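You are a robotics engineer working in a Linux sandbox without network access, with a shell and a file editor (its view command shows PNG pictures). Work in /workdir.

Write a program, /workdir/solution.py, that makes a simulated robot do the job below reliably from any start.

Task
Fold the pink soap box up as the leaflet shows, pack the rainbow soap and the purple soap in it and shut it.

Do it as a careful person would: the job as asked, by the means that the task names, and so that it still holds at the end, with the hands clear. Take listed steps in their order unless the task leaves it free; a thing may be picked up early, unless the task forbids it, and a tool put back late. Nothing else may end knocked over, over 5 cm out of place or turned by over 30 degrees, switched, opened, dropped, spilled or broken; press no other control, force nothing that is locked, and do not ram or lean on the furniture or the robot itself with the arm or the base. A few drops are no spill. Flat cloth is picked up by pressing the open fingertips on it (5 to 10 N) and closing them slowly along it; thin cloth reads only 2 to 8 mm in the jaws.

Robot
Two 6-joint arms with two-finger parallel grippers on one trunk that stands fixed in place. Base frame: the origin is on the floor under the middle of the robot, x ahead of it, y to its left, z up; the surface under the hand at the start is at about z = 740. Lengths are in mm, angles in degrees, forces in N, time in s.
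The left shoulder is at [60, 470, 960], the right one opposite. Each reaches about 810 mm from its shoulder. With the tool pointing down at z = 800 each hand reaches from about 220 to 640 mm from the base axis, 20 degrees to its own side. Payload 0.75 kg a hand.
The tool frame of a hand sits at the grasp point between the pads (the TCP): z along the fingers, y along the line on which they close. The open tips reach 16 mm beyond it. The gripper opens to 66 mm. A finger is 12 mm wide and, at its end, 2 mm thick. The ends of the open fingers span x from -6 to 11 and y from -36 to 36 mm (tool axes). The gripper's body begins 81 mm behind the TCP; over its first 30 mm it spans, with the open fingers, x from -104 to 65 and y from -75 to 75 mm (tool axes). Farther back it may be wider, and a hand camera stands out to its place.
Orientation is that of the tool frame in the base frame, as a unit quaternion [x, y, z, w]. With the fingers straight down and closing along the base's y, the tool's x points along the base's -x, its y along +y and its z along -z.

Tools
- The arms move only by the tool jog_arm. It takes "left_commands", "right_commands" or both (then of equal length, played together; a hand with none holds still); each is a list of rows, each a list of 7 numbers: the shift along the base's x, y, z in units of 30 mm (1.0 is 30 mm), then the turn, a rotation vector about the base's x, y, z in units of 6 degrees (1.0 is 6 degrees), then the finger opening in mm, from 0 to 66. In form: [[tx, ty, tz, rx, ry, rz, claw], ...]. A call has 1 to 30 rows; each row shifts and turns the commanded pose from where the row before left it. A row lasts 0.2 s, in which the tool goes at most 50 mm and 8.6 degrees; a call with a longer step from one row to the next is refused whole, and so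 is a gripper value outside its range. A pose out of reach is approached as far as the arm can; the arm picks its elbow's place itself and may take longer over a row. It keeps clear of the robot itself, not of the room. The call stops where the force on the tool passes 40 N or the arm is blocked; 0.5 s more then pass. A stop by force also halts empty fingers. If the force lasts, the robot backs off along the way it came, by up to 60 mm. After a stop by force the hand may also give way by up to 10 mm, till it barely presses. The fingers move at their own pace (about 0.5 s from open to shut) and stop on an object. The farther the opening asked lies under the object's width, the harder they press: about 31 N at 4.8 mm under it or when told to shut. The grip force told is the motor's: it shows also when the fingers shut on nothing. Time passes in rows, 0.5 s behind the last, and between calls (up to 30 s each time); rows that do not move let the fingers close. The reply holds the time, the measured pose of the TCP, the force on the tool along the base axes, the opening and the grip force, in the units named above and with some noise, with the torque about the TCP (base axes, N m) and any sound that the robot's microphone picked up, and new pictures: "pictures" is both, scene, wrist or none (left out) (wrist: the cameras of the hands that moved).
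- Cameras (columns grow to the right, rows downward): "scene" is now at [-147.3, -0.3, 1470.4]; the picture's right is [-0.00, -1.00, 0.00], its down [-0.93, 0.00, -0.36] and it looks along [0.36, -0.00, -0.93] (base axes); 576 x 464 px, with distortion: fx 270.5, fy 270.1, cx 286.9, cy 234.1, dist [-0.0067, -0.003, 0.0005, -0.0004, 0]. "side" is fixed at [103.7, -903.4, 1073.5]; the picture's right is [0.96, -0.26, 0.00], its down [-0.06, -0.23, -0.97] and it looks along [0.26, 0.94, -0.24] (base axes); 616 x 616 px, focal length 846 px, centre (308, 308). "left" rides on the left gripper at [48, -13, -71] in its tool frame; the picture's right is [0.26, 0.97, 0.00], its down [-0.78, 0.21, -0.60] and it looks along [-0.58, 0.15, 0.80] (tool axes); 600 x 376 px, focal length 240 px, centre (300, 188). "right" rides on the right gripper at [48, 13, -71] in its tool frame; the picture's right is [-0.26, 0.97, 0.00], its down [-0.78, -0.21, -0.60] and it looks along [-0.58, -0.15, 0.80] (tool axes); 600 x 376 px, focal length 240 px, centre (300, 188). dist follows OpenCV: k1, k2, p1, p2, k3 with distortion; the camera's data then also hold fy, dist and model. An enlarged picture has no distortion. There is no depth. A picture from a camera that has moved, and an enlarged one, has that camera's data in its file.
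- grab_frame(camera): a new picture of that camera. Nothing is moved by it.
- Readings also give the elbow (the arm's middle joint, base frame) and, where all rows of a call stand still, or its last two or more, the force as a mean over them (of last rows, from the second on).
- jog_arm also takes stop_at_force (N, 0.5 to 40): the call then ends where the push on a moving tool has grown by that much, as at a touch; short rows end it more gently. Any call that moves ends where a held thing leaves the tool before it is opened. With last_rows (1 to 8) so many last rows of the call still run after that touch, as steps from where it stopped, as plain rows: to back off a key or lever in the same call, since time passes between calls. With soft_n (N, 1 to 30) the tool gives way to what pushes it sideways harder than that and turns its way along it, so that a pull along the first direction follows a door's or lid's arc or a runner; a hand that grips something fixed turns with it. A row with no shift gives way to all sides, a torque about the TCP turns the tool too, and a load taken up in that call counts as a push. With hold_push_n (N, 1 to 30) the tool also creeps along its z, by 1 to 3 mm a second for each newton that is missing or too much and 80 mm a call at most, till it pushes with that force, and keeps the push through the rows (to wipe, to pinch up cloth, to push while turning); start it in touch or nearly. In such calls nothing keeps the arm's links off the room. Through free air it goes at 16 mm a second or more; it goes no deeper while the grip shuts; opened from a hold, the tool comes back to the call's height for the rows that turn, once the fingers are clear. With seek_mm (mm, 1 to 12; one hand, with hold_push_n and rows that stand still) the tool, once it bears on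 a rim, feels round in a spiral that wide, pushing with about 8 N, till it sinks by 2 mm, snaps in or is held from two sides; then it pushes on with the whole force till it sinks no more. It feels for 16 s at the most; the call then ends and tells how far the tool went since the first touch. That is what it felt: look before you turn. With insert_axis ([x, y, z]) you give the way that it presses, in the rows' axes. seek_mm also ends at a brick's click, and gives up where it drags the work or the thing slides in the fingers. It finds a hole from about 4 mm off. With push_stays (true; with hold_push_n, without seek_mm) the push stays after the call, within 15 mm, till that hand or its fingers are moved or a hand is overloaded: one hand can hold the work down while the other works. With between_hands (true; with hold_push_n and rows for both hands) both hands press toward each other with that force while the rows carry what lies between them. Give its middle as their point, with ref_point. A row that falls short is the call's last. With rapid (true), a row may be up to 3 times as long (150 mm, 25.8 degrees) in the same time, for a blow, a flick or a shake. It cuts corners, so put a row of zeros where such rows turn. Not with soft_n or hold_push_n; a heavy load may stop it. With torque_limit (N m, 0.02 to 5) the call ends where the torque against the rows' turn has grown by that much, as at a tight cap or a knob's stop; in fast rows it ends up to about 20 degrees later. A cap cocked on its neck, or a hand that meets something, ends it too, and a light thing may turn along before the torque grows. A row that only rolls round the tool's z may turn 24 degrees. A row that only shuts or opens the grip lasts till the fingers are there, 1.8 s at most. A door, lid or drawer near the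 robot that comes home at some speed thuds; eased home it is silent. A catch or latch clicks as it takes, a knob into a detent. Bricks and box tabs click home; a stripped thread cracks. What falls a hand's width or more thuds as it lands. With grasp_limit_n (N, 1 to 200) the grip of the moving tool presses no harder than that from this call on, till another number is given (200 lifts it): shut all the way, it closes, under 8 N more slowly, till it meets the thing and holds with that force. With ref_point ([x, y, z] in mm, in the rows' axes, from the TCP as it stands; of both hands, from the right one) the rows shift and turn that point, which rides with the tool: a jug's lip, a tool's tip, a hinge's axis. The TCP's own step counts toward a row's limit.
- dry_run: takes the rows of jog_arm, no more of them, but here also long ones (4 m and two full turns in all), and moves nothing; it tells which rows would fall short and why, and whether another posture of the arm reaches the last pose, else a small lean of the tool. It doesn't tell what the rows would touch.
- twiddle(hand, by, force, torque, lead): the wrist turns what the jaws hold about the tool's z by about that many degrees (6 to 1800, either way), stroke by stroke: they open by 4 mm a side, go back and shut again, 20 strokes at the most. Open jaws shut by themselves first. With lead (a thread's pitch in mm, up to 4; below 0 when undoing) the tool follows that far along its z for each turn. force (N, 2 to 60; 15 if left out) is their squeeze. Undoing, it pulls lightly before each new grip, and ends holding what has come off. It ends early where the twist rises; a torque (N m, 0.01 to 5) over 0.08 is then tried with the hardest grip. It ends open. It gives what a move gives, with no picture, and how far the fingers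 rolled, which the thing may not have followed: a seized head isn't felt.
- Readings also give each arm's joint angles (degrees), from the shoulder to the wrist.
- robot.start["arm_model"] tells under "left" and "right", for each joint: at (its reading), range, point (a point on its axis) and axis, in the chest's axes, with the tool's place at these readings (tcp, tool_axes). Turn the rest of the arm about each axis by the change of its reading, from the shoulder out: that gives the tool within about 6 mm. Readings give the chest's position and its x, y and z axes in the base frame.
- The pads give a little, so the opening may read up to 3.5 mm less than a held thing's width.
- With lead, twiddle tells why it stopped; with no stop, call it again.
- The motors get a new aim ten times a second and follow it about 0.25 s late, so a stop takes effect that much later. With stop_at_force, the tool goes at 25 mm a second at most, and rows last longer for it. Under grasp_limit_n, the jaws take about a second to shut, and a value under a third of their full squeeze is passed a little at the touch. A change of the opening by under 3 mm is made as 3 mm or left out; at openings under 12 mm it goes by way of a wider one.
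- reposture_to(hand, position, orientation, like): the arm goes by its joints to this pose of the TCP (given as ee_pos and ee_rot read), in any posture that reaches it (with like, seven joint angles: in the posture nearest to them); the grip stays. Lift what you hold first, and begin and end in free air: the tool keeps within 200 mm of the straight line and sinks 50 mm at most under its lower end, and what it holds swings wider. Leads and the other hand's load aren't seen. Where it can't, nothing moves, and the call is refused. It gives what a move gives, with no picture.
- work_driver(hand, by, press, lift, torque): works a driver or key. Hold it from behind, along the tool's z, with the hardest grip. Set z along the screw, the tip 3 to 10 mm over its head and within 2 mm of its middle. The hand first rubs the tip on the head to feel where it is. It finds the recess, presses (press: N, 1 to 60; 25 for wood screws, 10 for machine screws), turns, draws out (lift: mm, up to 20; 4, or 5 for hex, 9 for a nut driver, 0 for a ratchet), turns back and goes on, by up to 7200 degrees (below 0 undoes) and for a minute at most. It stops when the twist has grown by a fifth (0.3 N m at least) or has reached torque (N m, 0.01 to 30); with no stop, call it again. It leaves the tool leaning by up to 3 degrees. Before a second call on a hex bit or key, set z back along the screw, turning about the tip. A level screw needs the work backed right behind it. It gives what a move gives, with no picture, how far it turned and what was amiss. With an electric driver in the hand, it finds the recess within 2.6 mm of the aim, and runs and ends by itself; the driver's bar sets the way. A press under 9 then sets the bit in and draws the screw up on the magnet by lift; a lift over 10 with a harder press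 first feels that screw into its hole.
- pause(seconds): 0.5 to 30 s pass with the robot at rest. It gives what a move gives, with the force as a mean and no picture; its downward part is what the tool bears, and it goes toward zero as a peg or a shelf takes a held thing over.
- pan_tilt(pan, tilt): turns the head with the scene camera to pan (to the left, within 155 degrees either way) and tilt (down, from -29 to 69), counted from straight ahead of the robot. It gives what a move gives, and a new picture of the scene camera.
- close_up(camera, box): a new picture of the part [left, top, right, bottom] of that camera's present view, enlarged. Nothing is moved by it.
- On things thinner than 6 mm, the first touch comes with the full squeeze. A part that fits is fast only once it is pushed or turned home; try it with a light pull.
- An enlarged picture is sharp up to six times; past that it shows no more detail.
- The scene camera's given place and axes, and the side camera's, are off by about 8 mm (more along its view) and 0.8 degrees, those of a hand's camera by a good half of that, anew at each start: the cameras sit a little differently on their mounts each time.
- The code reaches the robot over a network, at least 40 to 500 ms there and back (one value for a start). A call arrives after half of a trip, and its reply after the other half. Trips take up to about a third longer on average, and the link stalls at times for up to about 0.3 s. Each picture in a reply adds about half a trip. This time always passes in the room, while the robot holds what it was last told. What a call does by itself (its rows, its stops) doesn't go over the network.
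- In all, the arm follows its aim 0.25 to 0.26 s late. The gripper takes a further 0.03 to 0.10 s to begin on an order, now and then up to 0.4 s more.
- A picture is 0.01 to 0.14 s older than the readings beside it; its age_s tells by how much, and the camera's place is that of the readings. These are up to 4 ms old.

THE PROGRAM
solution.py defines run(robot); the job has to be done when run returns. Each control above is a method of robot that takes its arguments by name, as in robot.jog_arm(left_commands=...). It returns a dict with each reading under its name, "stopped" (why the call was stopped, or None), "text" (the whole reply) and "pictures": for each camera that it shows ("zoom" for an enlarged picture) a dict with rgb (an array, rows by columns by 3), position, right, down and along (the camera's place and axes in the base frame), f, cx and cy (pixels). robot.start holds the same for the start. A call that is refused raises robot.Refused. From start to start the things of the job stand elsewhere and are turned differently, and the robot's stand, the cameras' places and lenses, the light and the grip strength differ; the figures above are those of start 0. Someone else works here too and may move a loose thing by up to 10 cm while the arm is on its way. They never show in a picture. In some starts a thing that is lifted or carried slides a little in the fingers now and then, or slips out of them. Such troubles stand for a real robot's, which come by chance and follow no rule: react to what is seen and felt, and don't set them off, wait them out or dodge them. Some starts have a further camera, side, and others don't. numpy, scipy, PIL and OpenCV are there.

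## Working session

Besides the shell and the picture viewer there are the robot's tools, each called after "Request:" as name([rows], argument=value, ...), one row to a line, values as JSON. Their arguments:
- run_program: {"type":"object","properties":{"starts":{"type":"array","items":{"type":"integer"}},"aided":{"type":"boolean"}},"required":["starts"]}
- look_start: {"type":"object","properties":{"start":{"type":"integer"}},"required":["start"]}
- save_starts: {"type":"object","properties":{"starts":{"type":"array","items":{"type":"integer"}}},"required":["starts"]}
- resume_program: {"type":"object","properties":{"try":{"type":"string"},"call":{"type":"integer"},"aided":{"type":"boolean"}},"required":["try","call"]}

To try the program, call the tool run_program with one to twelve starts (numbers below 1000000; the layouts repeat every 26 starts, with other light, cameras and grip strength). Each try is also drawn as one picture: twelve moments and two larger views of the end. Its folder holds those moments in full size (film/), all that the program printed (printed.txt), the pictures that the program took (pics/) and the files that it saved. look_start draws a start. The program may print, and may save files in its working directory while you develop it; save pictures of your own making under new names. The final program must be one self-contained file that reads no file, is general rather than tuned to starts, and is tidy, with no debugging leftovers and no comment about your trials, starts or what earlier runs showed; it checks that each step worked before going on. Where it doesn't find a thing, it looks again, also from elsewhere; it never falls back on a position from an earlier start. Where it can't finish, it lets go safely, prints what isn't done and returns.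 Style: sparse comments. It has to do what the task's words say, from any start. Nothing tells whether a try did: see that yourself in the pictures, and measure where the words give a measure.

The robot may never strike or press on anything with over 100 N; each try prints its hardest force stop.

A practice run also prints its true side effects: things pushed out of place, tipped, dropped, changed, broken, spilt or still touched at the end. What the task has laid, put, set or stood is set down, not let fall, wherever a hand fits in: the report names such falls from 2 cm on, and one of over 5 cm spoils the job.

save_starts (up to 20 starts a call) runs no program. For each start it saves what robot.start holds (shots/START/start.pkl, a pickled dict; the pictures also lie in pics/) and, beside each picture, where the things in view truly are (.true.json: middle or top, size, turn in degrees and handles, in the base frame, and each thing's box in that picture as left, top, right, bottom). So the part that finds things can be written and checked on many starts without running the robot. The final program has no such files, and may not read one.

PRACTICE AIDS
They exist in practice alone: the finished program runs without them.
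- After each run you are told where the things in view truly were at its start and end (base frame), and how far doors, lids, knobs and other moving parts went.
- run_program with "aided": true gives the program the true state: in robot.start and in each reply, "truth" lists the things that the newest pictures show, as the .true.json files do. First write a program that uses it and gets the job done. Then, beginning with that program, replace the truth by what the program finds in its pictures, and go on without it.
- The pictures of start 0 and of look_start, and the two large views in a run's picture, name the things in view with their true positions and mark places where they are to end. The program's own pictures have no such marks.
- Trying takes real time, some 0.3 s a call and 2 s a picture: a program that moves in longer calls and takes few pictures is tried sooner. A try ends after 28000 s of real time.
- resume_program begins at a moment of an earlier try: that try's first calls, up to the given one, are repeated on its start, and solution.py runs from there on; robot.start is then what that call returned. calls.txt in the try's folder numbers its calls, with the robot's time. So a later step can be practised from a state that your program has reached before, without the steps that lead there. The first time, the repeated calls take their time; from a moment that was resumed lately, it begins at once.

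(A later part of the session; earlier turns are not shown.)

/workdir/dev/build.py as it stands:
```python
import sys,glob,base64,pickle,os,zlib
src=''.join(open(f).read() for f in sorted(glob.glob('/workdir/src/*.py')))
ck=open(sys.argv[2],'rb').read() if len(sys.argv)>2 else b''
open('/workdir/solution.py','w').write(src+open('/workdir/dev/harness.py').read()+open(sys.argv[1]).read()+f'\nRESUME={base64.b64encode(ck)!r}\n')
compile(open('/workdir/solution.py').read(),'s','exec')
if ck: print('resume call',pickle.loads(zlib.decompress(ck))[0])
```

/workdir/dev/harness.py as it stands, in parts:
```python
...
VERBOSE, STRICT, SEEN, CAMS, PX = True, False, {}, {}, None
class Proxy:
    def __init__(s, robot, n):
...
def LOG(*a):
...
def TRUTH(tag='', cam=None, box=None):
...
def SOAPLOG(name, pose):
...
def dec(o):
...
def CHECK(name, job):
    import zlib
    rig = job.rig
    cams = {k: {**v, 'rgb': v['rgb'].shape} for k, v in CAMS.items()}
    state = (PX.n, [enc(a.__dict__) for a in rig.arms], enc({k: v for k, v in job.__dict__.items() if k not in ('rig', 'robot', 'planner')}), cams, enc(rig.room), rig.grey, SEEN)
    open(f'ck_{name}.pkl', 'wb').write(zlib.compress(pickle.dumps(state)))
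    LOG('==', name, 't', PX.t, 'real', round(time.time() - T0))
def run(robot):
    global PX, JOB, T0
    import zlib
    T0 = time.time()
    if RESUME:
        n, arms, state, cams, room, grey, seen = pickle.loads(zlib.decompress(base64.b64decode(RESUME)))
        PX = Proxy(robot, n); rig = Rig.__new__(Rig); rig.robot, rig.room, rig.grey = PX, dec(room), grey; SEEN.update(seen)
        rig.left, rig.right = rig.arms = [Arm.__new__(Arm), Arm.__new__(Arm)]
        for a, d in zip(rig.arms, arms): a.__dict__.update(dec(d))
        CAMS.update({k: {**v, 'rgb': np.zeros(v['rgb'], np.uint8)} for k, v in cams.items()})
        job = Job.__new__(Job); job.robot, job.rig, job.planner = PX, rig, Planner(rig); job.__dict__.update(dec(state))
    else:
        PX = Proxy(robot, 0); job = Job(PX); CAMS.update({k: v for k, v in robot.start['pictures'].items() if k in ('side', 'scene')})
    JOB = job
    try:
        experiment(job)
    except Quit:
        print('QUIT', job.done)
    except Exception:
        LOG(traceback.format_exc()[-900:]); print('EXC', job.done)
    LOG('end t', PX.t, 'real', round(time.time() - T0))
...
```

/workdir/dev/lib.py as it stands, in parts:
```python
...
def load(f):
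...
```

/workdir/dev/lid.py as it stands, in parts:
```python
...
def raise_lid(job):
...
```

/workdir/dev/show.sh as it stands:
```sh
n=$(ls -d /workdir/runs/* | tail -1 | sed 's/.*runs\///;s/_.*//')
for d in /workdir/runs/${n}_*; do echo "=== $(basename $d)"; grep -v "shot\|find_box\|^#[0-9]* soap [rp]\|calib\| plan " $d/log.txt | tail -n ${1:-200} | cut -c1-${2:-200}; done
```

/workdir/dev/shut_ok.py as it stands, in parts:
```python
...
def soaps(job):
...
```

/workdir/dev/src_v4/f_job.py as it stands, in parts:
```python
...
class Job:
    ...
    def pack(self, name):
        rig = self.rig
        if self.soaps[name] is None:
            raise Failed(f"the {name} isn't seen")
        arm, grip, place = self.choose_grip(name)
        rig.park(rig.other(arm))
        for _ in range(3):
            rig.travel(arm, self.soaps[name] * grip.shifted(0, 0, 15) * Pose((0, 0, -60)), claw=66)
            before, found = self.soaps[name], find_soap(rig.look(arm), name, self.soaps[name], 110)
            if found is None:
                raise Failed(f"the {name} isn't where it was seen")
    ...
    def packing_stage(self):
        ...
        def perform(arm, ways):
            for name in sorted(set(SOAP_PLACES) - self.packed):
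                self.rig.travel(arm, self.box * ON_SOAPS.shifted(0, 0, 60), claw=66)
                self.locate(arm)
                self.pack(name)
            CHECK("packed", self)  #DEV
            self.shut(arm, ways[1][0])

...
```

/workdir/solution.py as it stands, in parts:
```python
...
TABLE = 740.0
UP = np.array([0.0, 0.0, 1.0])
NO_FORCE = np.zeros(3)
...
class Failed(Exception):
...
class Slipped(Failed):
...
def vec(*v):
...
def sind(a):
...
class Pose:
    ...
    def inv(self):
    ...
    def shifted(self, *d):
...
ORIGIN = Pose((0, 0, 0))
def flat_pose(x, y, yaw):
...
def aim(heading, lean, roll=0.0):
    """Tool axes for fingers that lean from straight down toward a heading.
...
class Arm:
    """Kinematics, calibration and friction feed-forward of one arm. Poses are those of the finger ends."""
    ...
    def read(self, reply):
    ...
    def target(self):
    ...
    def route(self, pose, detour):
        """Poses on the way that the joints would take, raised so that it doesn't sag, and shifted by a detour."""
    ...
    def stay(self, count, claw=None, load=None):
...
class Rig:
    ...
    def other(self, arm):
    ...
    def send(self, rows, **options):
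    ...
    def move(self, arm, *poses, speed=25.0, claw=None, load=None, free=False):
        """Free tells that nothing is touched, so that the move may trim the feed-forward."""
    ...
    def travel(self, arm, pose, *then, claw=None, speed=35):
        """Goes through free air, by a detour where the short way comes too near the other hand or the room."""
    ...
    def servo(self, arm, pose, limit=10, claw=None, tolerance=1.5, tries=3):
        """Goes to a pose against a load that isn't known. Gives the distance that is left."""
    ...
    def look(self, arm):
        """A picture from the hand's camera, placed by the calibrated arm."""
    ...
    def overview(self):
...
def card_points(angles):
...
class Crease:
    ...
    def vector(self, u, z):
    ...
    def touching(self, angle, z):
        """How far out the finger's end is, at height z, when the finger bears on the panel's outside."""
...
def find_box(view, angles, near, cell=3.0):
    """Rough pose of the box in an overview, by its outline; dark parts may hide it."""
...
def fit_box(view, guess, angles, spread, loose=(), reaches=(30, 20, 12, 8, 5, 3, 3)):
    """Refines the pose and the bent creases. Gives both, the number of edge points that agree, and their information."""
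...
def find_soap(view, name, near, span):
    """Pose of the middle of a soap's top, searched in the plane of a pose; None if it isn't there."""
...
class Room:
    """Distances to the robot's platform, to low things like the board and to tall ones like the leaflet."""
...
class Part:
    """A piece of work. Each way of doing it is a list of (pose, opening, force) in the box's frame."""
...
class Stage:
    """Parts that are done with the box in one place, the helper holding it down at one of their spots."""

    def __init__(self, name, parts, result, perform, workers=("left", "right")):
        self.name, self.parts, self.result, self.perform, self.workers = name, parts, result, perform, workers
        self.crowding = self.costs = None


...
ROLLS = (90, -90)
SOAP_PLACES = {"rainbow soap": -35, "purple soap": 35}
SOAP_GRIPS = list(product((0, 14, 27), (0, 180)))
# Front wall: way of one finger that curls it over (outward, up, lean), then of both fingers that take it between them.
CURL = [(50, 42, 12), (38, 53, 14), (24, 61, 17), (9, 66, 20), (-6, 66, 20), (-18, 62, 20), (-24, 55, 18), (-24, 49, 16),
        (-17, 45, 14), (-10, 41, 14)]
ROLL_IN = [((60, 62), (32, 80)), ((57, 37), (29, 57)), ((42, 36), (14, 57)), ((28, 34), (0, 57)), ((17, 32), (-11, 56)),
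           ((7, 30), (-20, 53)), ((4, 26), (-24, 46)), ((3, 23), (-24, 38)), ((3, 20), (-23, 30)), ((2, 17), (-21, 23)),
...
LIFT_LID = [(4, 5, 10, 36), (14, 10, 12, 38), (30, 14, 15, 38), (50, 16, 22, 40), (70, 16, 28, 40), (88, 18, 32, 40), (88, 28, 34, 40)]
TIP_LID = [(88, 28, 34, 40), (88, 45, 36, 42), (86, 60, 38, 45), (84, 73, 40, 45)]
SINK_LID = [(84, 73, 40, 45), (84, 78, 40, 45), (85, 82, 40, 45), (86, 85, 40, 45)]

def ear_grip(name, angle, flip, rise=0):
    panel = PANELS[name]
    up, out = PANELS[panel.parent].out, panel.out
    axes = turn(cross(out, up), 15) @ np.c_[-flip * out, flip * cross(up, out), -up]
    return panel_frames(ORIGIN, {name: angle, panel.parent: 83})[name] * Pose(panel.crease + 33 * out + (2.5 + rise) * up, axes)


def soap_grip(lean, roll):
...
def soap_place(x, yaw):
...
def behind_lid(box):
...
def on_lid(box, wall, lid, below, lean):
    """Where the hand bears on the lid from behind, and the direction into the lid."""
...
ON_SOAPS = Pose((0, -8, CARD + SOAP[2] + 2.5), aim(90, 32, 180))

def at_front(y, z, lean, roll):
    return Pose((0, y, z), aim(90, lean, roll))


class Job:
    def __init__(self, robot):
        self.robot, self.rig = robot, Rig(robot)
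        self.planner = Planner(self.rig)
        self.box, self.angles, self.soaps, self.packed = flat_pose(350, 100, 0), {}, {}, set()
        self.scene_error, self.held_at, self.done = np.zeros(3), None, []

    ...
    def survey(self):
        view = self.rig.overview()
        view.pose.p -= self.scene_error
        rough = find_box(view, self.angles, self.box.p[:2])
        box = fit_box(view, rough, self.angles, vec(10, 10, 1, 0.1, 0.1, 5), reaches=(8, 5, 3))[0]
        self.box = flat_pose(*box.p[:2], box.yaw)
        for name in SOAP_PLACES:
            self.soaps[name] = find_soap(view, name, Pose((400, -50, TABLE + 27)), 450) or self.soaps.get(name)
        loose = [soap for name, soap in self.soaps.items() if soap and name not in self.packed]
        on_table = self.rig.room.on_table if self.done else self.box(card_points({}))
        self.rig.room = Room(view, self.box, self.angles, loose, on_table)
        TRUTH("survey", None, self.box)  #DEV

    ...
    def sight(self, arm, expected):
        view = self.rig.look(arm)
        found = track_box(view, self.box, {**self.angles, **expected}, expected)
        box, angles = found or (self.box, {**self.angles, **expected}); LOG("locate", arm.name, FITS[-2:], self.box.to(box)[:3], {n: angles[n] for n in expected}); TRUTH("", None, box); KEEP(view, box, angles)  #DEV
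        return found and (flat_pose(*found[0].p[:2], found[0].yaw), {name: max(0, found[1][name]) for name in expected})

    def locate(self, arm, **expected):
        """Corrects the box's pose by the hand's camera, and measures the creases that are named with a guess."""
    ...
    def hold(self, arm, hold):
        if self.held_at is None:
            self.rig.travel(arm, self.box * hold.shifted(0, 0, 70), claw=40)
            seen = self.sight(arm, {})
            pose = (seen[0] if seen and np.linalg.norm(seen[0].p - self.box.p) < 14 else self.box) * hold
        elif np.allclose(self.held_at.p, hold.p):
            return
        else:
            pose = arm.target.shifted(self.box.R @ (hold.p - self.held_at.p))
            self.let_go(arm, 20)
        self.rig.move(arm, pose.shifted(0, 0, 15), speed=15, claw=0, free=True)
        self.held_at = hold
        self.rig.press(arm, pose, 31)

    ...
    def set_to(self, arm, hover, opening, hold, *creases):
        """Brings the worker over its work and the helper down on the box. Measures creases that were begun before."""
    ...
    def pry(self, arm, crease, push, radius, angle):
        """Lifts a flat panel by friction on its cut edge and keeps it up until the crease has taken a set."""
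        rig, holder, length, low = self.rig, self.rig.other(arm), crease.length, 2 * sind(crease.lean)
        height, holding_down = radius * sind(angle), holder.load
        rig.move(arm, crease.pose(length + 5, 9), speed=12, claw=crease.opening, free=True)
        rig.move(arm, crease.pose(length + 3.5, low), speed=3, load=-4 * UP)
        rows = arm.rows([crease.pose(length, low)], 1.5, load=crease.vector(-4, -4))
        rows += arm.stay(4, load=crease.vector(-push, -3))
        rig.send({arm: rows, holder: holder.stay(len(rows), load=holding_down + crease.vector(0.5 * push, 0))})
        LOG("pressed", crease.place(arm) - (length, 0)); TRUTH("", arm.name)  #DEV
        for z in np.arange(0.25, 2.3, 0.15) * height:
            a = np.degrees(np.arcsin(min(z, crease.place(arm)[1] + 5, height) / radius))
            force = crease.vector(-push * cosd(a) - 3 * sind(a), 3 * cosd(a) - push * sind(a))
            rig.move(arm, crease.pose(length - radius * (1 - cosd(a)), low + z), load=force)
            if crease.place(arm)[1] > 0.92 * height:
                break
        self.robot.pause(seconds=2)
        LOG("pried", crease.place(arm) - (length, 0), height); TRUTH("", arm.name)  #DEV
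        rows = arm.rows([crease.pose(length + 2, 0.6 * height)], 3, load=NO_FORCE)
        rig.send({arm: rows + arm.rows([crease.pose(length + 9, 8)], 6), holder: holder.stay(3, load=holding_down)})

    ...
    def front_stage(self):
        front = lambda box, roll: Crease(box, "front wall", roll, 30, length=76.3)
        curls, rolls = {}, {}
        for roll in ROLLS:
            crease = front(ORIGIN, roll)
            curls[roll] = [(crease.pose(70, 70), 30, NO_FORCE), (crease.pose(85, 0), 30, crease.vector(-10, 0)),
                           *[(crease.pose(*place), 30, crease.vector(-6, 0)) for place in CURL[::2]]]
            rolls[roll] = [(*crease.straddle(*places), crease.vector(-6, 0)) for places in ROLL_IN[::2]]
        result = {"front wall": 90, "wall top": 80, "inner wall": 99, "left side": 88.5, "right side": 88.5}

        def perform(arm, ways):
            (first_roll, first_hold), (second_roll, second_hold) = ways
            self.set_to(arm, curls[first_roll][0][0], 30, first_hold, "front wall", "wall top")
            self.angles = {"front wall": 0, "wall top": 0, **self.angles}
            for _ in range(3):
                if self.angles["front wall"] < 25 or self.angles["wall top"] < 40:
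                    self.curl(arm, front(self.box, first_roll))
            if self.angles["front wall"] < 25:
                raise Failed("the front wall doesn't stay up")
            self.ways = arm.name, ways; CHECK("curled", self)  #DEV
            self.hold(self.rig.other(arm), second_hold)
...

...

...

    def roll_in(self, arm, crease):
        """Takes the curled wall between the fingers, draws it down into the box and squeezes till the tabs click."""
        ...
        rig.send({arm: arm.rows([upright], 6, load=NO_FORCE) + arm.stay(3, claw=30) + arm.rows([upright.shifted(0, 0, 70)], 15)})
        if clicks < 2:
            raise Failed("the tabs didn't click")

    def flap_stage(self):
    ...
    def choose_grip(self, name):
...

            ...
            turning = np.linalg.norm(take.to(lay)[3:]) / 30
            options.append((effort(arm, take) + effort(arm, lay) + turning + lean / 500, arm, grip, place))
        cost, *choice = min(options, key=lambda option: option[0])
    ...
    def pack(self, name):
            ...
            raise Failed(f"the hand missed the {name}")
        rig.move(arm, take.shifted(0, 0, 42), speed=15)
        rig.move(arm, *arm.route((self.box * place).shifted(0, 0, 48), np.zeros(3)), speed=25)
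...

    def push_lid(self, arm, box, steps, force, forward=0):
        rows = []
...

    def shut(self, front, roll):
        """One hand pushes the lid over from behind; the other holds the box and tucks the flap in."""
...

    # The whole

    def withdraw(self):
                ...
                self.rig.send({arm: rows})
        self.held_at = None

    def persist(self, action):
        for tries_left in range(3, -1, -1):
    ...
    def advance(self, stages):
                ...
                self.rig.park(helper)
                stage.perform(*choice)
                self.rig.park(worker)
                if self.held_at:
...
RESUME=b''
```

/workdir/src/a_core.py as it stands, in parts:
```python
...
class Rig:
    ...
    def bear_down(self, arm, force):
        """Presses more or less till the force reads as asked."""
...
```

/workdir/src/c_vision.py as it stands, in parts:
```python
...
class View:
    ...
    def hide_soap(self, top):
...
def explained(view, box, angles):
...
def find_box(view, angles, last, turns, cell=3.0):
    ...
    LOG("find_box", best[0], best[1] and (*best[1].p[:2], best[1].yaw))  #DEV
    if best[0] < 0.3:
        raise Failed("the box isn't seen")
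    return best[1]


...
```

```bash
cd /workdir && cat > dev/ed.py <<'EOF'
A,B,C,D,E,F=['/workdir/src/'+n+'.py' for n in ('a_core','b_card','c_vision','d_calib','e_plan','f_job')]
def sub(path, old, new, count=1):
    s=open(path).read()
    assert old in s, (path, old[:80])
    open(path,'w').write(s.replace(old,new,count))
def between(path, a, b, new):
    s=open(path).read()
    i=s.index(a);j=s.index(b,i+1) if b else len(s)
    open(path,'w').write(s[:i]+new+s[j:])
EOF
python3 - <<'EOF'
exec(open('/workdir/dev/ed.py').read())
between(F,'# Front wall: way of one finger','ROLL_IN =','''# Front wall: ways of one finger (outward, up, lean) that bend its top up and swing it over, then of both fingers round it.
BEND = [(56, 31, 12), (48, 35, 12), (39, 36, 12), (30, 35, 12), (22, 32, 12)]
SWING = [(16, 41, 12), (5, 47, 14), (-8, 49, 16), (-17, 48, 16), (-23, 45, 16)]
''')
between(F,'TIP_LID =','\n\ndef ear_grip','''TIP_LID = [(88, 28, 34, 40), (88, 45, 36, 42), (88, 56, 38, 45), (88, 65, 38, 45)]
# Tucking: the lid's angle, and the place (y, z) of the fingers that push the flap in.
TUCK = [(65, -60, 59), (65, -53.5, 55), (65, -47.5, 52), (65, -43, 51), (65, -39.5, 50), (70, -40, 46), (75, -40.5, 44),
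        (80, -43, 45)]
''')
between(F,'        self.scene_error, self.held_at','        self.rig.room = Room','''        self.scene_error, self.held_at, self.done, self.states = np.zeros(3), None, [], [{}]

    # Looking

    def survey(self):
        """Finds the box from the head, in whichever of its possible states explains the picture best, and the soaps."""
        view, fits = self.rig.overview(), []
        view.pose.p -= self.scene_error
        for state in self.states:
            angles = {**self.angles, **state}
            rough = find_box(view, angles, self.box, 60 if self.angles else 180)
            box, bent, _, _ = fit_box(view, rough, angles, vec(10, 10, 1, 0.1, 0.1, 5), state, (8, 5, 3))
            fits.append((explained(view, box, bent), box, {name: max(0, bent[name]) for name in state}))
        if len(fits) > 1: LOG("states", [(f[0], *f[2].values()) for f in fits])  #DEV
        _, box, state = max(fits, key=lambda fit: fit[0])
        self.box = flat_pose(*box.p[:2], box.yaw)
        self.angles.update(state)
        for name in SOAP_PLACES:
            self.soaps[name] = find_soap(view, name, Pose((400, -50, TABLE + 27)), 450) or self.soaps.get(name)
        on_table = self.rig.room.on_table if self.done else self.box(card_points({}))
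''')
sub(F,'Room(view, self.box, self.angles, loose, on_table)','Room(view, self.box, self.angles, filter(None, self.soaps.values()), on_table)')
sub(F,'''        view = self.rig.look(arm)
        found = track_box''','''        view = self.rig.look(arm)
        if self.in_hand:
            view.hide_soap(arm.pose * self.in_hand)
        found = track_box''')
sub(F,'self.scene_error, self.held_at, self.done, self.states = np.zeros(3), None, [], [{}]','self.scene_error, self.done, self.states = np.zeros(3), [], [{}]\n        self.held_at = self.in_hand = None')
sub(F,'''            seen = self.sight(arm, {})
            pose = (seen[0] if seen and np.linalg.norm(seen[0].p - self.box.p) < 14 else self.box) * hold
''','''            seen, before = self.sight(arm, {}), self.box
            if not seen or np.linalg.norm(seen[0].p - before.p) > 14:
                self.locate(self.rig.other(arm))
                if np.linalg.norm(self.box.p - before.p) > 10:
                    raise Failed("the box has moved")
                seen = [self.box]
            pose = seen[0] * hold
''')
sub(F,'''        rows = arm.rows([crease.pose(length, low)], 1.5, load=crease.vector(-4, -4))
        rows += arm.stay(4, load=crease.vector(-push, -3))
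        rig.send({arm: rows, holder: holder.stay(len(rows), load=holding_down + crease.vector(0.5 * push, 0))})
        LOG("pressed", crease.place(arm) - (length, 0)); TRUTH("", arm.name)  #DEV
''','''        rig.move(arm, crease.pose(length, low), speed=1.5, load=crease.vector(-4, -4))
        for share in (0.65, 1):
            rig.send({arm: arm.stay(2, load=crease.vector(-share * push, -3)),
                      holder: holder.stay(2, load=crease.vector(0.5 * share * push, holder.load[2]))})
            rig.bear_down(holder, 31)
        LOG("pressed", crease.place(arm) - (length, 0)); TRUTH("", arm.name)  #DEV
''')
sub(F,'''*[(crease.pose(*place), 30, crease.vector(-6, 0)) for place in CURL[::2]]]''','''*[(crease.pose(*place), 30, crease.vector(-8, 0)) for place in (BEND + SWING)[1::2]]]''')
between(F,'''        result = {"front wall": 90''','    def roll_in','''        creases = "front wall", "wall top", "inner wall"
        states = [dict(zip(creases, angles)) for angles in ((0, 0, 0), (6, 50, 7), (52, 12, 3), (51, 52, 8), (53, 48, 55), (89, 80, 99))]
        result = {**states[-1], "left side": 88.5, "right side": 88.5}

        def perform(arm, ways):
            (first_roll, first_hold), (second_roll, second_hold) = ways
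            self.set_to(arm, curls[first_roll][0][0], 30, first_hold, *creases)
            for _ in range(5):
                wall, top, inner = (self.angles.setdefault(name, 0) for name in creases)
                if wall > 80 and inner > 80:
                    return self.angles.update(result)
                if wall > 30 and top > 30:
                    self.ways = arm.name, ways; CHECK("curled", self)  #DEV
                    self.hold(self.rig.other(arm), second_hold)
                    self.roll_in(arm, front(self.box, second_roll))
                    self.angles.update(result)
                    self.locate(arm, **states[-1])
                else:
                    self.hold(self.rig.other(arm), first_hold)
                    self.curl(arm, front(self.box, first_roll))
                    self.locate(arm, **states[3])
            raise Failed("the front wall doesn't stay")

        parts = Part(curls, product((0, -22, 22), (20, 30, 40))), Part(rolls, product((0, -22, 22), (68, 80)))
        return Stage("front wall", parts, result, perform, states)

    def curl(self, arm, crease):
        """Bends the front wall's top up while the wall still lies flat, then swings both over."""
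        rig = self.rig
        if self.angles["front wall"] > 30:
            rig.move(arm, crease.pose(-10, 85), crease.pose(-5, 45), speed=12, claw=30)
            rig.move(arm, *[crease.pose(*place) for place in ((12, 36), (26, 20), (33, 4))], speed=5, load=-10 * UP)
            self.robot.pause(seconds=5)
            rig.move(arm, crease.pose(30, 60), crease.pose(88, 60), speed=12, load=NO_FORCE)
        if self.angles["wall top"] < 20:
            self.pry(arm, crease, 10, 48, 47)
        rig.move(arm, crease.pose(84, 8), speed=12, claw=30)
        rig.move(arm, crease.pose(79, 0), speed=6, load=-2 * UP)
        rows = []
        for a in (4, 8, 12, 18, 24, 30):
            z = max(76 * sind(a) - 5 - 0.15 * a, 0)
            rows += arm.rows([crease.pose(crease.touching(a, z) - 1.5 - a / 30, z)], 5, load=crease.vector(-3, 1))
        rig.send({arm: rows})
        TRUTH("raised", arm.name)  #DEV
        for way in (BEND, SWING):
            for place in way:
                rig.servo(arm, crease.pose(*place), 14, tolerance=3, tries=2)
                LOG(place, crease.place(arm), rig.servoed); TRUTH("", arm.name)  #DEV
            self.robot.pause(seconds=3)
        rig.move(arm, crease.pose(-8, 60, 18), crease.pose(6, 80, 20), crease.pose(40, 88, 20), speed=10, load=NO_FORCE)

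''')
sub(F,'''        if clicks < 2:
            raise Failed("the tabs didn't click")
''','''        if not clicks:
            raise Failed("the tabs didn't click")
''')
between(F,'''        rig.move(arm, take.shifted(0, 0, 42), speed=15)''','    def push_lid','''        self.in_hand = grip.inv()
        rig.move(arm, take.shifted(0, 0, 48), speed=15, free=True)
        try:
            self.bring(arm, place)
        except Slipped:
            raise
        except Failed:
            rig.move(arm, *arm.route(take.shifted(0, 0, 48), np.zeros(3)), speed=25)
            self.lay(arm, take)
            raise
        self.lay(arm, self.box * place)
        found = find_soap(rig.look(arm), name, self.box * place * grip.inv(), 30)
        SOAPLOG(name, found)  #DEV
        if not self.lies_right(found):
            raise Failed(f"the {name} doesn't lie right in the box")
        self.soaps[name] = found

    def bring(self, arm, place):
        """Carries the soap low to its place over the box, and looks whether the box is still there."""
        for _ in range(3):
            before = self.box
            self.rig.move(arm, *arm.route((before * place).shifted(0, 0, 48), np.zeros(3)), speed=25, free=True)
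            if arm.width < 45:
                raise Slipped("the soap slipped")
            self.locate(arm)
            if np.linalg.norm(self.box.p - before.p) < 12:
                return
        raise Failed("the box keeps moving")

    def lay(self, arm, pose):
        self.rig.move(arm, pose.shifted(0, 0, 42), pose.shifted(0, 0, 8), speed=8)
        self.rig.move(arm, pose.shifted(0, 0, -3), speed=4, load=-3 * UP)
        clear = pose.shifted(0, 0, 25)
        self.rig.send({arm: arm.stay(2, claw=57, load=NO_FORCE) + arm.rows([clear, clear * Pose((0, 0, -50))], 10)})
        self.in_hand = None

    def lies_right(self, soap):
        if soap is None:
            return False
        corners = (self.box.inv() * soap)(list(product((-32, 32), (-25, 25), [0])))
        return (np.abs(corners[:, :2] - (0, 5)) < (73, 43)).all()

''')
between(F,'    def shut(self','    # The whole','''    def raise_lid(self, front, back, roll):
        """The back hand pushes the lid over, while the front hand holds the box down and then keeps it from sliding."""
        rig, box = self.rig, self.box
        rig.move(front, box * ON_SOAPS.shifted(0, 0, 15), free=True)
        rig.send({front: front.rows([box * ON_SOAPS], 4) + front.stay(4, load=-18 * UP)})
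        self.locate(back)
        lid, crease = self.box, behind_lid(self.box)
        rig.move(back, crease.pose(158, 14), free=True)
        rig.move(back, crease.pose(145, 5), crease.pose(131, 5), speed=4, load=crease.vector(-1, 0))
        self.push_lid(back, lid, LIFT_LID, 3)
        rig.send({front: front.stay(3, load=NO_FORCE) + front.rows([front.target.shifted(0, 0, 8), Pose(box((0, -60, 55)), front.target.R)], 8)})
        rig.move(front, box * at_front(-85, 75, roll), speed=12, claw=0, free=True)
        self.box = box
        seen = self.sight(front, {"lid": 28, "back wall": 89})
        self.box = seen[0] if seen and np.linalg.norm(seen[0].p - box.p) < 12 else box
        rig.move(front, self.box * at_front(-68, 25, roll), speed=10, free=True)
        rig.move(front, self.box * at_front(-55, 25, roll), speed=4)
        self.push_lid(back, lid, TIP_LID, 6)
        return lid

    def tuck(self, front, back, lid, roll):
        """The front hand bends the flap in past the wall, while the back hand lowers the lid."""
        rig = self.rig
        at = lambda y, z: self.box * at_front(y, z, roll)
        lowered = lambda angle: on_lid(lid, 88, angle, 38, 45)[0]
        rig.move(front, at(-66, 28), at(-67, 58), speed=6, free=True)
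        for further in (0, 4, 8):
            for angle, y, z in TUCK:
                rig.servo(front, at(y + further * (y > -45), z), 18, tolerance=2)
                miss = rig.servo(back, lowered(angle), 18, tolerance=2)
                LOG("tuck", angle, y, z, self.box.inv()(front.pose.p), self.box.R.T @ front.force, lid.R.T @ (back.pose.p - back.target.p), lid.R.T @ back.force); TRUTH("", front.name)  #DEV
            rig.move(front, at(-52, 48), at(-66, 52), speed=5, load=NO_FORCE)
            if miss < 5:
                rig.move(front, at(-66, 25), at(-55, 25), speed=5)
                return
            rig.move(back, lowered(TUCK[0][0]), speed=4, load=-2 * UP)
        raise Failed("the flap doesn't go in")

    def shut(self, front, roll):
        rig, back = self.rig, self.rig.other(front)
        rig.travel(back, behind_lid(self.box).pose(165, 70), claw=40)
        rig.travel(front, self.box * ON_SOAPS.shifted(0, 0, 60), claw=60)
        self.locate(front)
        lid = self.raise_lid(front, back, roll)
        CHECK("tipped", self)  #DEV
        self.tuck(front, back, lid, roll)
        self.push_lid(back, lid, [(88, 80, 38, 45), (89, 91, 38, 45)], 14, 2)
        self.robot.pause(seconds=5)
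        rig.move(front, self.box * at_front(-90, 40, roll), self.box * at_front(-110, 90, roll))
        rig.move(back, back.target.shifted(0, 0, 10), back.target.shifted(0, 0, 80), speed=8, load=NO_FORCE)

    def packing_stage(self):
        places = {(lean, roll, yaw): [(soap_place(x, yaw) * soap_grip(lean, roll), 57, NO_FORCE) for x in SOAP_PLACES.values()]
                  for (lean, roll), yaw in product(SOAP_GRIPS, (90, -90))}
        tucks = {roll: [(ON_SOAPS.shifted(0, 0, 60), 60, NO_FORCE), (ON_SOAPS, 60, -18 * UP), (at_front(-70, 25, roll), 0, NO_FORCE),
                        (at_front(-40, 45, roll), 0, vec(0, 10, 0))] for roll in ROLLS}
        pushes = [(behind_lid(ORIGIN).pose(*place), 40, NO_FORCE) for place in ((165, 70), (145, 5))]
        pushes += [(pose, 40, 8 * inward) for step in (*LIFT_LID[::2], TIP_LID[-1], (89, 91, 38, 45)) for pose, inward in [on_lid(ORIGIN, *step)]]
        nearer = "right" if sum(soap.p[1] - self.box.p[1] for soap in self.soaps.values() if soap) <= 0 else "left"
        states = [{"back wall": wall, "lid": lid} for wall, lid in ((5, 10), (28, 14), (52, 20), (52, 42), (87, 95))]

        def perform(arm, ways):
            for name in sorted(SOAP_PLACES):
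                if not self.lies_right(self.soaps[name]):
                    self.rig.travel(arm, self.box * ON_SOAPS.shifted(0, 0, 60), claw=66)
                    self.locate(arm)
                    self.pack(name)
            CHECK("packed", self)  #DEV
            self.shut(arm, ways[1][0])
            self.robot.pause(seconds=5)
            self.survey()
            if self.angles["back wall"] + self.angles["lid"] < 172:
                raise Failed("the lid doesn't stay shut")

        return Stage("soaps and lid", [Part(places), Part(tucks), Part({0: pushes}, by_helper=True)], {}, perform, states, [nearer])

''')
sub(F,'''def at_front(y, z, lean, roll):
    return Pose((0, y, z), aim(90, lean, roll))''','''def at_front(y, z, roll):
    return Pose((0, y, z), aim(90, 28, roll))''')
sub(F,'self.box, self.angles, self.soaps, self.packed = flat_pose(350, 100, 0), {}, {}, set()','self.box, self.angles, self.soaps = flat_pose(350, 100, 0), {}, {}')
sub(F,'''                stage.perform(*choice)
''','''                self.states = stage.states
                stage.perform(*choice)
                self.states = [{}]
''')
sub(F,'''        self.held_at = None

    def persist''','''        self.held_at = self.in_hand = None

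    def persist''')
sub(F,'turning + lean / 500,','turning + lean / (500 if roll else 100),')
sub(E,'''    def __init__(self, name, parts, result, perform, workers=("left", "right")):
        self.name, self.parts, self.result, self.perform, self.workers = name, parts, result, perform, workers
        self.crowding = self.costs = None
''','''    def __init__(self, name, parts, result, perform, states=({},), workers=("left", "right")):
        self.name, self.parts, self.result, self.perform, self.workers = name, parts, result, perform, workers
        self.states = states  # what a failure may leave
        self.crowding = self.costs = None
''')
# several checkpoints in one build
sub('/workdir/dev/harness.py','''        n, arms, state, cams, room, grey, seen = pickle.loads(zlib.decompress(base64.b64decode(RESUME)))
''','''        far = lambda ck: sum(np.abs(np.radians(robot.start[a['name'] + '_joint angles'])[Arm.JOINTS] - a['q']).sum() for a in ck[1])
        n, arms, state, cams, room, grey, seen = min((pickle.loads(zlib.decompress(base64.b64decode(r))) for r in RESUME), key=lambda ck: far(ck) + abs(ck[-1].get('t', robot.start['t']) - robot.start['t']))
''')
sub('/workdir/dev/harness.py','''job.__dict__.update(dec(state))
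    else:''','''job.states, job.in_hand = [{}], None; job.__dict__.update(dec(state))
    else:''')
sub('/workdir/dev/harness.py','''rig.grey, SEEN)
''','''rig.grey, {**SEEN, 't': PX.t})
''')
open('/workdir/dev/build.py','w').write('''import sys,glob,base64,pickle,os,zlib
src=''.join(open(f).read() for f in sorted(glob.glob('/workdir/src/*.py')))
cks=[open(f,'rb').read() for f in sys.argv[2:]]
open('/workdir/solution.py','w').write(src+open('/workdir/dev/harness.py').read()+open(sys.argv[1]).read()+f'\\nRESUME={[base64.b64encode(ck) for ck in cks]!r}\\n')
compile(open('/workdir/solution.py').read(),'s','exec')
for f,ck in zip(sys.argv[2:],cks): print(f,'resume call',pickle.loads(zlib.decompress(ck))[0])
''')
EOF
cat > dev/shut2.py <<'EOF'
def experiment(job):
    job.angles.update({"back wall":5,"lid":10})
    stage=job.packing_stage()
    job.states=stage.states
    try:
        job.persist(lambda: stage.perform(job.rig.right,[None,(90,None)]))
    finally:
        TRUTH("final","left")
EOF
for s in 6 13 0; do grep "do soaps" runs/077_start$s/log.txt | head -1; done
python3 dev/build.py dev/shut2.py runs/077_start{6,13,0}/ck_packed.pkl
```

```text
#435 do soaps and lid [320.6 118.1  -0.1] 0.87 right [[[27 180 90] None] [90 None] [0 None]]
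#438 do soaps and lid [362.4  62.1   0.4] 0.18 right [[[27 180 90] None] [90 None] [0 None]]
#461 do soaps and lid [381.4  41.3   0.3] 0.14 right [[[27 180 90] None] [90 None] [0 None]]
runs/077_start6/ck_packed.pkl resume call 465
runs/077_start13/ck_packed.pkl resume call 465
runs/077_start0/ck_packed.pkl resume call 488
```

Request:
resume_program(try="077_start6", call=465, aided=true)

```text
start 6: the program ran to its end; ended at 1202 s after 115 calls; force stops 0; side effects: none; picture: runs/078_start6/film.png
truly, at the start (base frame, mm): pink soap box middle [327.0, 244.0, 741.0], turned 8.0 degrees; rainbow soap middle [495.0, -44.0, 758.0], turned 83.0 degrees; pink soap box inside top [327.0, 245.0, 743.0], turned 8.0 degrees; purple soap middle [401.0, -26.0, 758.0], turned 76.0 degrees; soap board middle [448.0, -35.0, 743.0], turned 79.0 degrees; pink soap box back wall middle [318.0, 313.0, 741.0], turned to -0.0 degrees (shut 90.0, open 0.0); pink soap box lid middle [309.0, 377.0, 741.0], turned to -0.0 degrees (shut 90.0, open 0.0); pink soap box right back ear middle [421.0, 326.0, 741.0], turned to 0.0 degrees (shut 90.0, open 0.0); pink soap box right lid wing middle [402.0, 392.0, 741.0], turned to 0.0 degrees (shut 90.0, open 0.0); pink soap box lid flap middle [301.0, 436.0, 741.0], turned to 0.0 degrees (shut 90.0, open 0.0); pink soap box right side middle [431.0, 258.0, 741.0], turned to 0.0 degrees (shut 90.0, open 0.0); pink soap box inner wall middle [342.0, 132.0, 741.0], turned to -0.0 degrees (shut 90.0, open 0.0); pink soap box left back ear middle [214.0, 298.0, 741.0], turned to 0.0 degrees (shut 90.0, open 0.0); pink soap box left lid wing middle [215.0, 366.0, 741.0], turned to 0.0 degrees (shut 90.0, open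 0.0); pink soap box wall top middle [339.0, 153.0, 741.0], turned to -0.0 degrees (shut 90.0, open 0.0); pink soap box front wall middle [337.0, 174.0, 741.0], turned to -0.0 degrees (shut 90.0, open 0.0)
truly, at the end (base frame, mm): pink soap box middle [336.0, 117.0, 741.0], turned 1.0 degrees; rainbow soap middle [298.0, 119.0, 755.0], turned 93.0 degrees; pink soap box inside top [336.0, 119.0, 743.0], turned 1.0 degrees; purple soap middle [369.0, 121.0, 755.0], turned 91.0 degrees; pink soap box back wall middle [335.0, 170.0, 760.0], turned to 86.3 degrees (shut 90.0, open 0.0); pink soap box right back ear middle [401.0, 167.0, 759.0], turned to 89.2 degrees (shut 90.0, open 0.0); pink soap box left back ear middle [269.0, 164.0, 759.0], turned to 89.2 degrees (shut 90.0, open 0.0); pink soap box lid middle [336.0, 125.0, 775.0], turned to 97.0 degrees (shut 90.0, open 0.0); pink soap box right lid wing middle [416.0, 125.0, 762.0], turned to 96.8 degrees (shut 90.0, open 0.0); pink soap box right side middle [422.0, 119.0, 760.0], turned to 90.1 degrees (shut 90.0, open 0.0); pink soap box left lid wing middle [256.0, 121.0, 762.0], turned to 98.2 degrees (shut 90.0, open 0.0); pink soap box left side middle [250.0, 115.0, 760.0], turned to 90.1 degrees (shut 90.0, open 0.0)
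truly, parts that move: pink soap box back wall turns from 90 (shut) to 0 (open) degrees: -0 at the start, -0.3 to 90.7 on the way, 86.3 at the end; pink soap box lid turns from 90 (shut) to 0 (open) degrees: -0 at the start, -0.3 to 97.2 on the way, 97 at the end; pink soap box right back ear turns from 90 (shut) to 0 (open) degrees: 0 at the start, -6.9 to 142.9 on the way, 89.2 at the end; pink soap box right lid wing turns from 90 (shut) to 0 (open) degrees: 0 at the start, 0 to 169.5 on the way, 96.8 at the end; pink soap box lid flap turns from 90 (shut) to 0 (open) degrees: 0 at the start, 0 to 118.2 on the way, 82.1 at the end; pink soap box right side turns from 90 (shut) to 0 (open) degrees: 0 at the start, 0 to 137.5 on the way, 90.1 at the end; pink soap box inner wall turns from 90 (shut) to 0 (open) degrees: -0 at the start, -0 to 108.1 on the way, 98.7 at the end; pink soap box left back ear turns from 90 (shut) to 0 (open) degrees: 0 at the start, -5.8 to 145.5 on the way, 89.2 at the end
EXC ['measuring', 'right side', 'left side', 'front wall', 'left lid wing', 'right lid wing', 'lid flap']
```

```bash
cd /workdir; sh dev/show.sh 70 220
```

```text
=== 078_start6
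#468 locate right [[82 1.00] [83 1.00]] [-0.1 -2.1 -0.5] {} |  {LID:13.2} err [-7.7 -2.1 -0.3]
#473 soap grip 49.2
#476 locate left [[72 0.84] [69 0.82]] [-1.8 -1.  -0.6] {} |  err [-9.4 -0.2  0.3] at [329. 116.   2.   0.]
#480 == packed t 1063 real 38
#484 locate right [[85 1.00] [90 1.00]] [ 1.7 -2.3 -0.7] {} |  err [-8.7 -2.5 -0.2]
#487 locate left [[71 0.70] [62 0.98]] [ 1.   5.1 -2.3] {} |  err [-7.7  2.6 -0.1]
#491 lid [88 28 34 40] [ 0.3 -0.2  1.3] |  {LID:48.1 BW:73.1}
#495 locate right [[21 0.99] [21 0.99]] [-0.   0.4  0. ] {lid:24.9 back wall:94.9} |  {BW:74.1 RBE:87.6 LBE:87.6} err [-8.7 -1.   0.5]
#498 lid [88 65 38 45] [-1.5  1.6 -2.9] |  {LID:61.5 BW:90.7 LBE:90.1 RBE:90.1} at [331. 115.   1.   0.]
#499 == tipped t 1109 real 99
#504 tuck 65 -60 59 [  0.6 -61.9  58.6] [ 5.   7.6 -2.7] [ 0.3 -1.3 -1.3] [-4.4  4.5  4.9] |  {LID:60.0} at [332. 112.   1.   0.]
#511 tuck 65 -53.5 55 [  0.4 -54.4  58.6] [ 2.6 -2.1 -6.1] [ 1.6 -0.3  1.7] [-5.7 11.9 13.1] |  {LID:55.5 LF:67.4}
#518 tuck 65 -47.5 52 [  1.  -48.4  54.7] [  2.2  -8.3 -11.9] [ 3.3 -2.2  4.2] [ 4.   8.1 24.3] |  {LID:52.8 LF:91.7} at [334. 108.   1.   0.]
#523 tuck 65 -43 51 [ -1.4 -40.9  51.9] [ 5.8  2.7 -7.2] [ 0.5 -0.2  1.5] [0.  7.5 5.2] |  {LF:106 LID:59.2 BW:85.9 LBE:89.0 RBE:89.0} at [332. 107.   1.   0.]
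#530 tuck 65 -39.5 50 [  1.3 -42.1  47.3] [ 1.3 -1.6  2. ] [-1.2  1.6 -1.2] [ 4.7 -3.2 -3.3] |  {LID:71.5 LF:90.5 BW:78.9} at [333. 110.   1.   0.]
#536 tuck 70 -40 46 [ -1.6 -41.5  41.4] [ 0.1 -3.3 -0.2] [ 0.1  1.8 -0.8] [ 3.1 -2.4  1.1] |  {LF:96.5 LID:75.1 BW:80.6}
#541 tuck 75 -40.5 44 [  2.5 -38.8  51.5] [-0.6 -2.7  1.1] [0.4 0.8 1.6] [ 6.2 -1.1 -1.6] |  {LF:112 BW:84.2} at [335. 112.   2.   0.]
#548 tuck 80 -43 45 [  3.6 -41.8  42.5] [-3.5 -4.   1.3] [ 0.9 -2.3  2.5] [-4.1  3.1  2.3] |  {LF:88.1 LID:87.5 LLW:98.9 RLW:97.4} at [336. 116.   1.   0.]
#552 lid [89 91 38 45] [-2.4  1.6 -6. ] |  {LID:95.3 LF:84.4 BW:88.8 LBE:93.8 LS:89.9 RBE:93.8}
#561 TROUBLE the box isn't seen |  {RBE:89.2 BW:86.3 LBE:89.2 LID:97.0 RS:90.1}
#566 TROUBLE the box isn't seen | 
#571 TROUBLE the box isn't seen | 
#576 TROUBLE the box isn't seen | 
#580 final
#580 Traceback (most recent call last):
  File "solution.py", line 1970, in run
    experiment(job)
    ~~~~~~~~~~^^^^^
  File "solution.py", line 1984, in experiment
    job.persist(lambda: stage.perform(job.rig.right,[None,(90,None)]))
    ~~~~~~~~~~~^^^^^^^^^^^^^^^^^^^^^^^^^^^^^^^^^^^^^^^^^^^^^^^^^^^^^^^
  File "solution.py", line 1829, in persist
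    raise Failed(str(trouble)) from None
<run_path>.Failed: the box isn't seen

#580 end t 1202 real 233
```

```bash
cd /workdir && ls runs/078_start6/*.jpg runs/078_start6/pics | tr '\n' ' ' | cut -c1-1500; python3 dev/mont.py dev/m.png 2 1 runs/078_start6/o0476.jpg runs/078_start6/o0484.jpg runs/078_start6/o0487.jpg runs/078_start6/o0495.jpg
```

```text
runs/078_start6/o0468.jpg runs/078_start6/o0476.jpg runs/078_start6/o0484.jpg runs/078_start6/o0487.jpg runs/078_start6/o0495.jpg  runs/078_start6/pics: 516_right.json 516_right.png 519_right.json 519_right.png 522_left.json 522_left.png 528_left.json 528_left.png 532_left.json 532_left.png 536_right.json 536_right.png 539_left.json 539_left.png 544_left.json 544_left.png 547_right.json 547_right.png 552_left.json 552_left.png 558_right.json 558_right.png 565_right.json 565_right.png 572_right.json 572_right.png 577_right.json 577_right.png 584_right.json 584_right.png 590_right.json 590_right.png 595_right.json 595_right.png 602_right.json 602_right.png 606_left.json 606_left.png 614_scene.json 614_scene.png 615_zoom.json 615_zoom.png 616_left.json 616_left.png 619_scene.json 619_scene.png 620_zoom.json 620_zoom.png 621_left.json 621_left.png 624_scene.json 624_scene.png 625_zoom.json 625_zoom.png 626_left.json 626_left.png 629_scene.json 629_scene.png 630_zoom.json 630_zoom.png 631_left.json 631_left.png 634_left.json 634_left.png 
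```

View /workdir/dev/m.png

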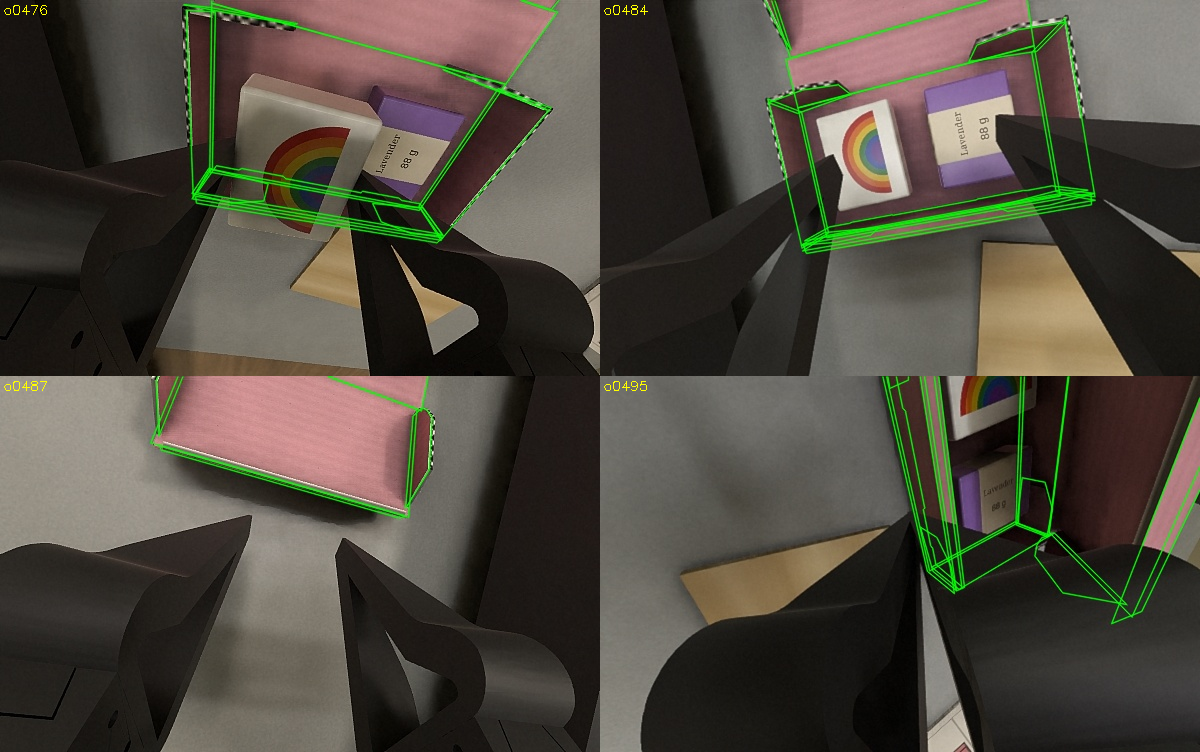

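```bash
cd /workdir && python3 - <<'EOF'
exec(open('/workdir/dev/ed.py').read())
between(F,"# Tucking: the lid's angle",'\n\ndef ear_grip','''# Tucking: places (y, z) and force of the fingers that push the flap in.
TUCK = [(-57, 61, 2), (-52, 57, 7), (-47, 53, 9), (-43, 50, 9), (-39.5, 49, 9)]
''')
between(F,'    def tuck(self','    def shut(','''    def tuck(self, front, back, lid, roll):
        """The front hand bends the flap in past the wall, and the back hand lowers the lid."""
        rig = self.rig
        at = lambda y, z: self.box * at_front(y, z, roll)
        lowered = lambda angle: on_lid(lid, 88, angle, 38, 45)[0]
        rig.move(front, at(-66, 28), speed=6)
        for further in (0, 4, 8):
            rig.move(front, at(-67, 62), speed=6, free=True)
            rig.send({front: sum((front.rows([at(y, z)], 3, load=push * self.box.R[:, 1]) for y, z, push in TUCK[:3]), [])})
            LOG("tuck0", self.box.inv()(front.pose.p), self.box.R.T @ front.force, lid.R.T @ (back.pose.p - back.target.p), lid.R.T @ back.force); TRUTH("", front.name)  #DEV
            for y, z, _ in TUCK[2:]:
                rig.servo(front, at(y + further * (y > -42), z), 10, tolerance=2.5, tries=2)
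                LOG("tuck", y, z, self.box.inv()(front.pose.p), self.box.R.T @ front.force, lid.R.T @ (back.pose.p - back.target.p), lid.R.T @ back.force); TRUTH("", front.name)  #DEV
            for angle in (72, 79):
                miss = rig.servo(back, lowered(angle), 16, tolerance=3)
                LOG("sink", angle, self.box.inv()(front.pose.p), self.box.R.T @ front.force, lid.R.T @ (back.pose.p - back.target.p), lid.R.T @ back.force); TRUTH("", front.name)  #DEV
            rig.move(front, at(-50, 50), at(-66, 52), speed=5, load=NO_FORCE)
            LOG("off", self.box.inv()(front.pose.p), lid.R.T @ (back.pose.p - back.target.p), lid.R.T @ back.force); TRUTH("", front.name)  #DEV
            if miss < 5:
                rig.move(front, at(-66, 25), at(-55, 25), speed=5)
                return
            rig.move(back, lowered(TIP_LID[-1][1]), speed=4, load=-2 * UP)
        raise Failed("the flap doesn't go in")

''')
sub(F,'''        rig.travel(back, behind_lid(self.box).pose(165, 70), claw=40)
''','''        rig.travel(back, behind_lid(self.box).pose(100, 125), claw=40)
''')
sub(F,'''        rig.move(back, crease.pose(158, 14), free=True)
''','''        rig.move(back, crease.pose(165, 80), crease.pose(158, 14), free=True)
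''')
sub(F,'for place in ((165, 70), (145, 5))]','for place in ((100, 125), (165, 80), (145, 5))]')
sub(F,'''            rough = find_box(view, angles, self.box, 60 if self.angles else 180)
            box, bent, _, _ = fit_box(view, rough, angles, vec(10, 10, 1, 0.1, 0.1, 5), state, (8, 5, 3))
            fits.append((explained(view, box, bent), box, {name: max(0, bent[name]) for name in state}))
''','''            if rough := find_box(view, angles, self.box, 60 if self.angles else 180):
                box, bent, _, _ = fit_box(view, rough, angles, vec(10, 10, 1, 0.1, 0.1, 5), state, (8, 5, 3))
                fits.append((explained(view, box, bent), box, {name: max(0, bent[name]) for name in state}))
        if not fits:
            raise Failed("the box isn't seen")
''')
sub(C,'''    if best[0] < 0.3:
        raise Failed("the box isn't seen")
    return best[1]
''','''    return best[1] if best[0] > 0.3 else None
''')
sub(F,'''            self.soaps[name] = find_soap(view, name, Pose((400, -50, TABLE + 27)), 450) or self.soaps.get(name)
''','''            if soap := find_soap(view, name, Pose((400, -50, TABLE + 27)), 450):
                self.soaps[name] = soap
                self.packed = self.packed | {name} if self.lies_right(soap) else self.packed - {name}
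''')
sub(F,'filter(None, self.soaps.values())','[self.soaps[name] for name in self.soaps if name in seen]')
sub(F,'''        for name in SOAP_PLACES:
            if soap := find_soap(view, name, Pose((400, -50, TABLE + 27)), 450):
                self.soaps[name] = soap
                self.packed = self.packed | {name} if self.lies_right(soap) else self.packed - {name}
''','''        seen = {name: soap for name in SOAP_PLACES if (soap := find_soap(view, name, Pose((400, -50, TABLE + 27)), 450))}
        self.soaps.update(seen)
        self.packed = (self.packed - set(seen)) | {name for name in seen if self.lies_right(seen[name])}
''')
sub(F,'[self.soaps[name] for name in self.soaps if name in seen]','seen.values()')
sub(F,'self.box, self.angles, self.soaps = flat_pose(350, 100, 0), {}, {}','self.box, self.angles, self.soaps, self.packed = flat_pose(350, 100, 0), {}, {}, set()')
sub(F,'''        if not self.lies_right(found):
            raise Failed(f"the {name} doesn't lie right in the box")
        self.soaps[name] = found
''','''        if not (found and self.lies_right(found)):
            raise Failed(f"the {name} doesn't lie right in the box")
        self.packed.add(name)
''')
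sub(F,'''        if soap is None:
            return False
        corners''','''        corners''')
sub(F,'''            for name in sorted(SOAP_PLACES):
                if not self.lies_right(self.soaps[name]):
                    self.rig.travel(arm, self.box * ON_SOAPS.shifted(0, 0, 60), claw=66)
                    self.locate(arm)
                    self.pack(name)
''','''            for name in sorted(set(SOAP_PLACES) - self.packed):
                self.rig.travel(arm, self.box * ON_SOAPS.shifted(0, 0, 60), claw=66)
                self.locate(arm)
                self.pack(name)
''')
sub(F,'if self.soaps[name] is None:','if name not in self.soaps:')
sub(F,'for soap in self.soaps.values() if soap)','for soap in self.soaps.values())')
EOF
python3 dev/build.py dev/shut2.py runs/077_start{6,13,0}/ck_packed.pkl
```

```text
runs/077_start6/ck_packed.pkl resume call 465
runs/077_start13/ck_packed.pkl resume call 465
runs/077_start0/ck_packed.pkl resume call 488
```

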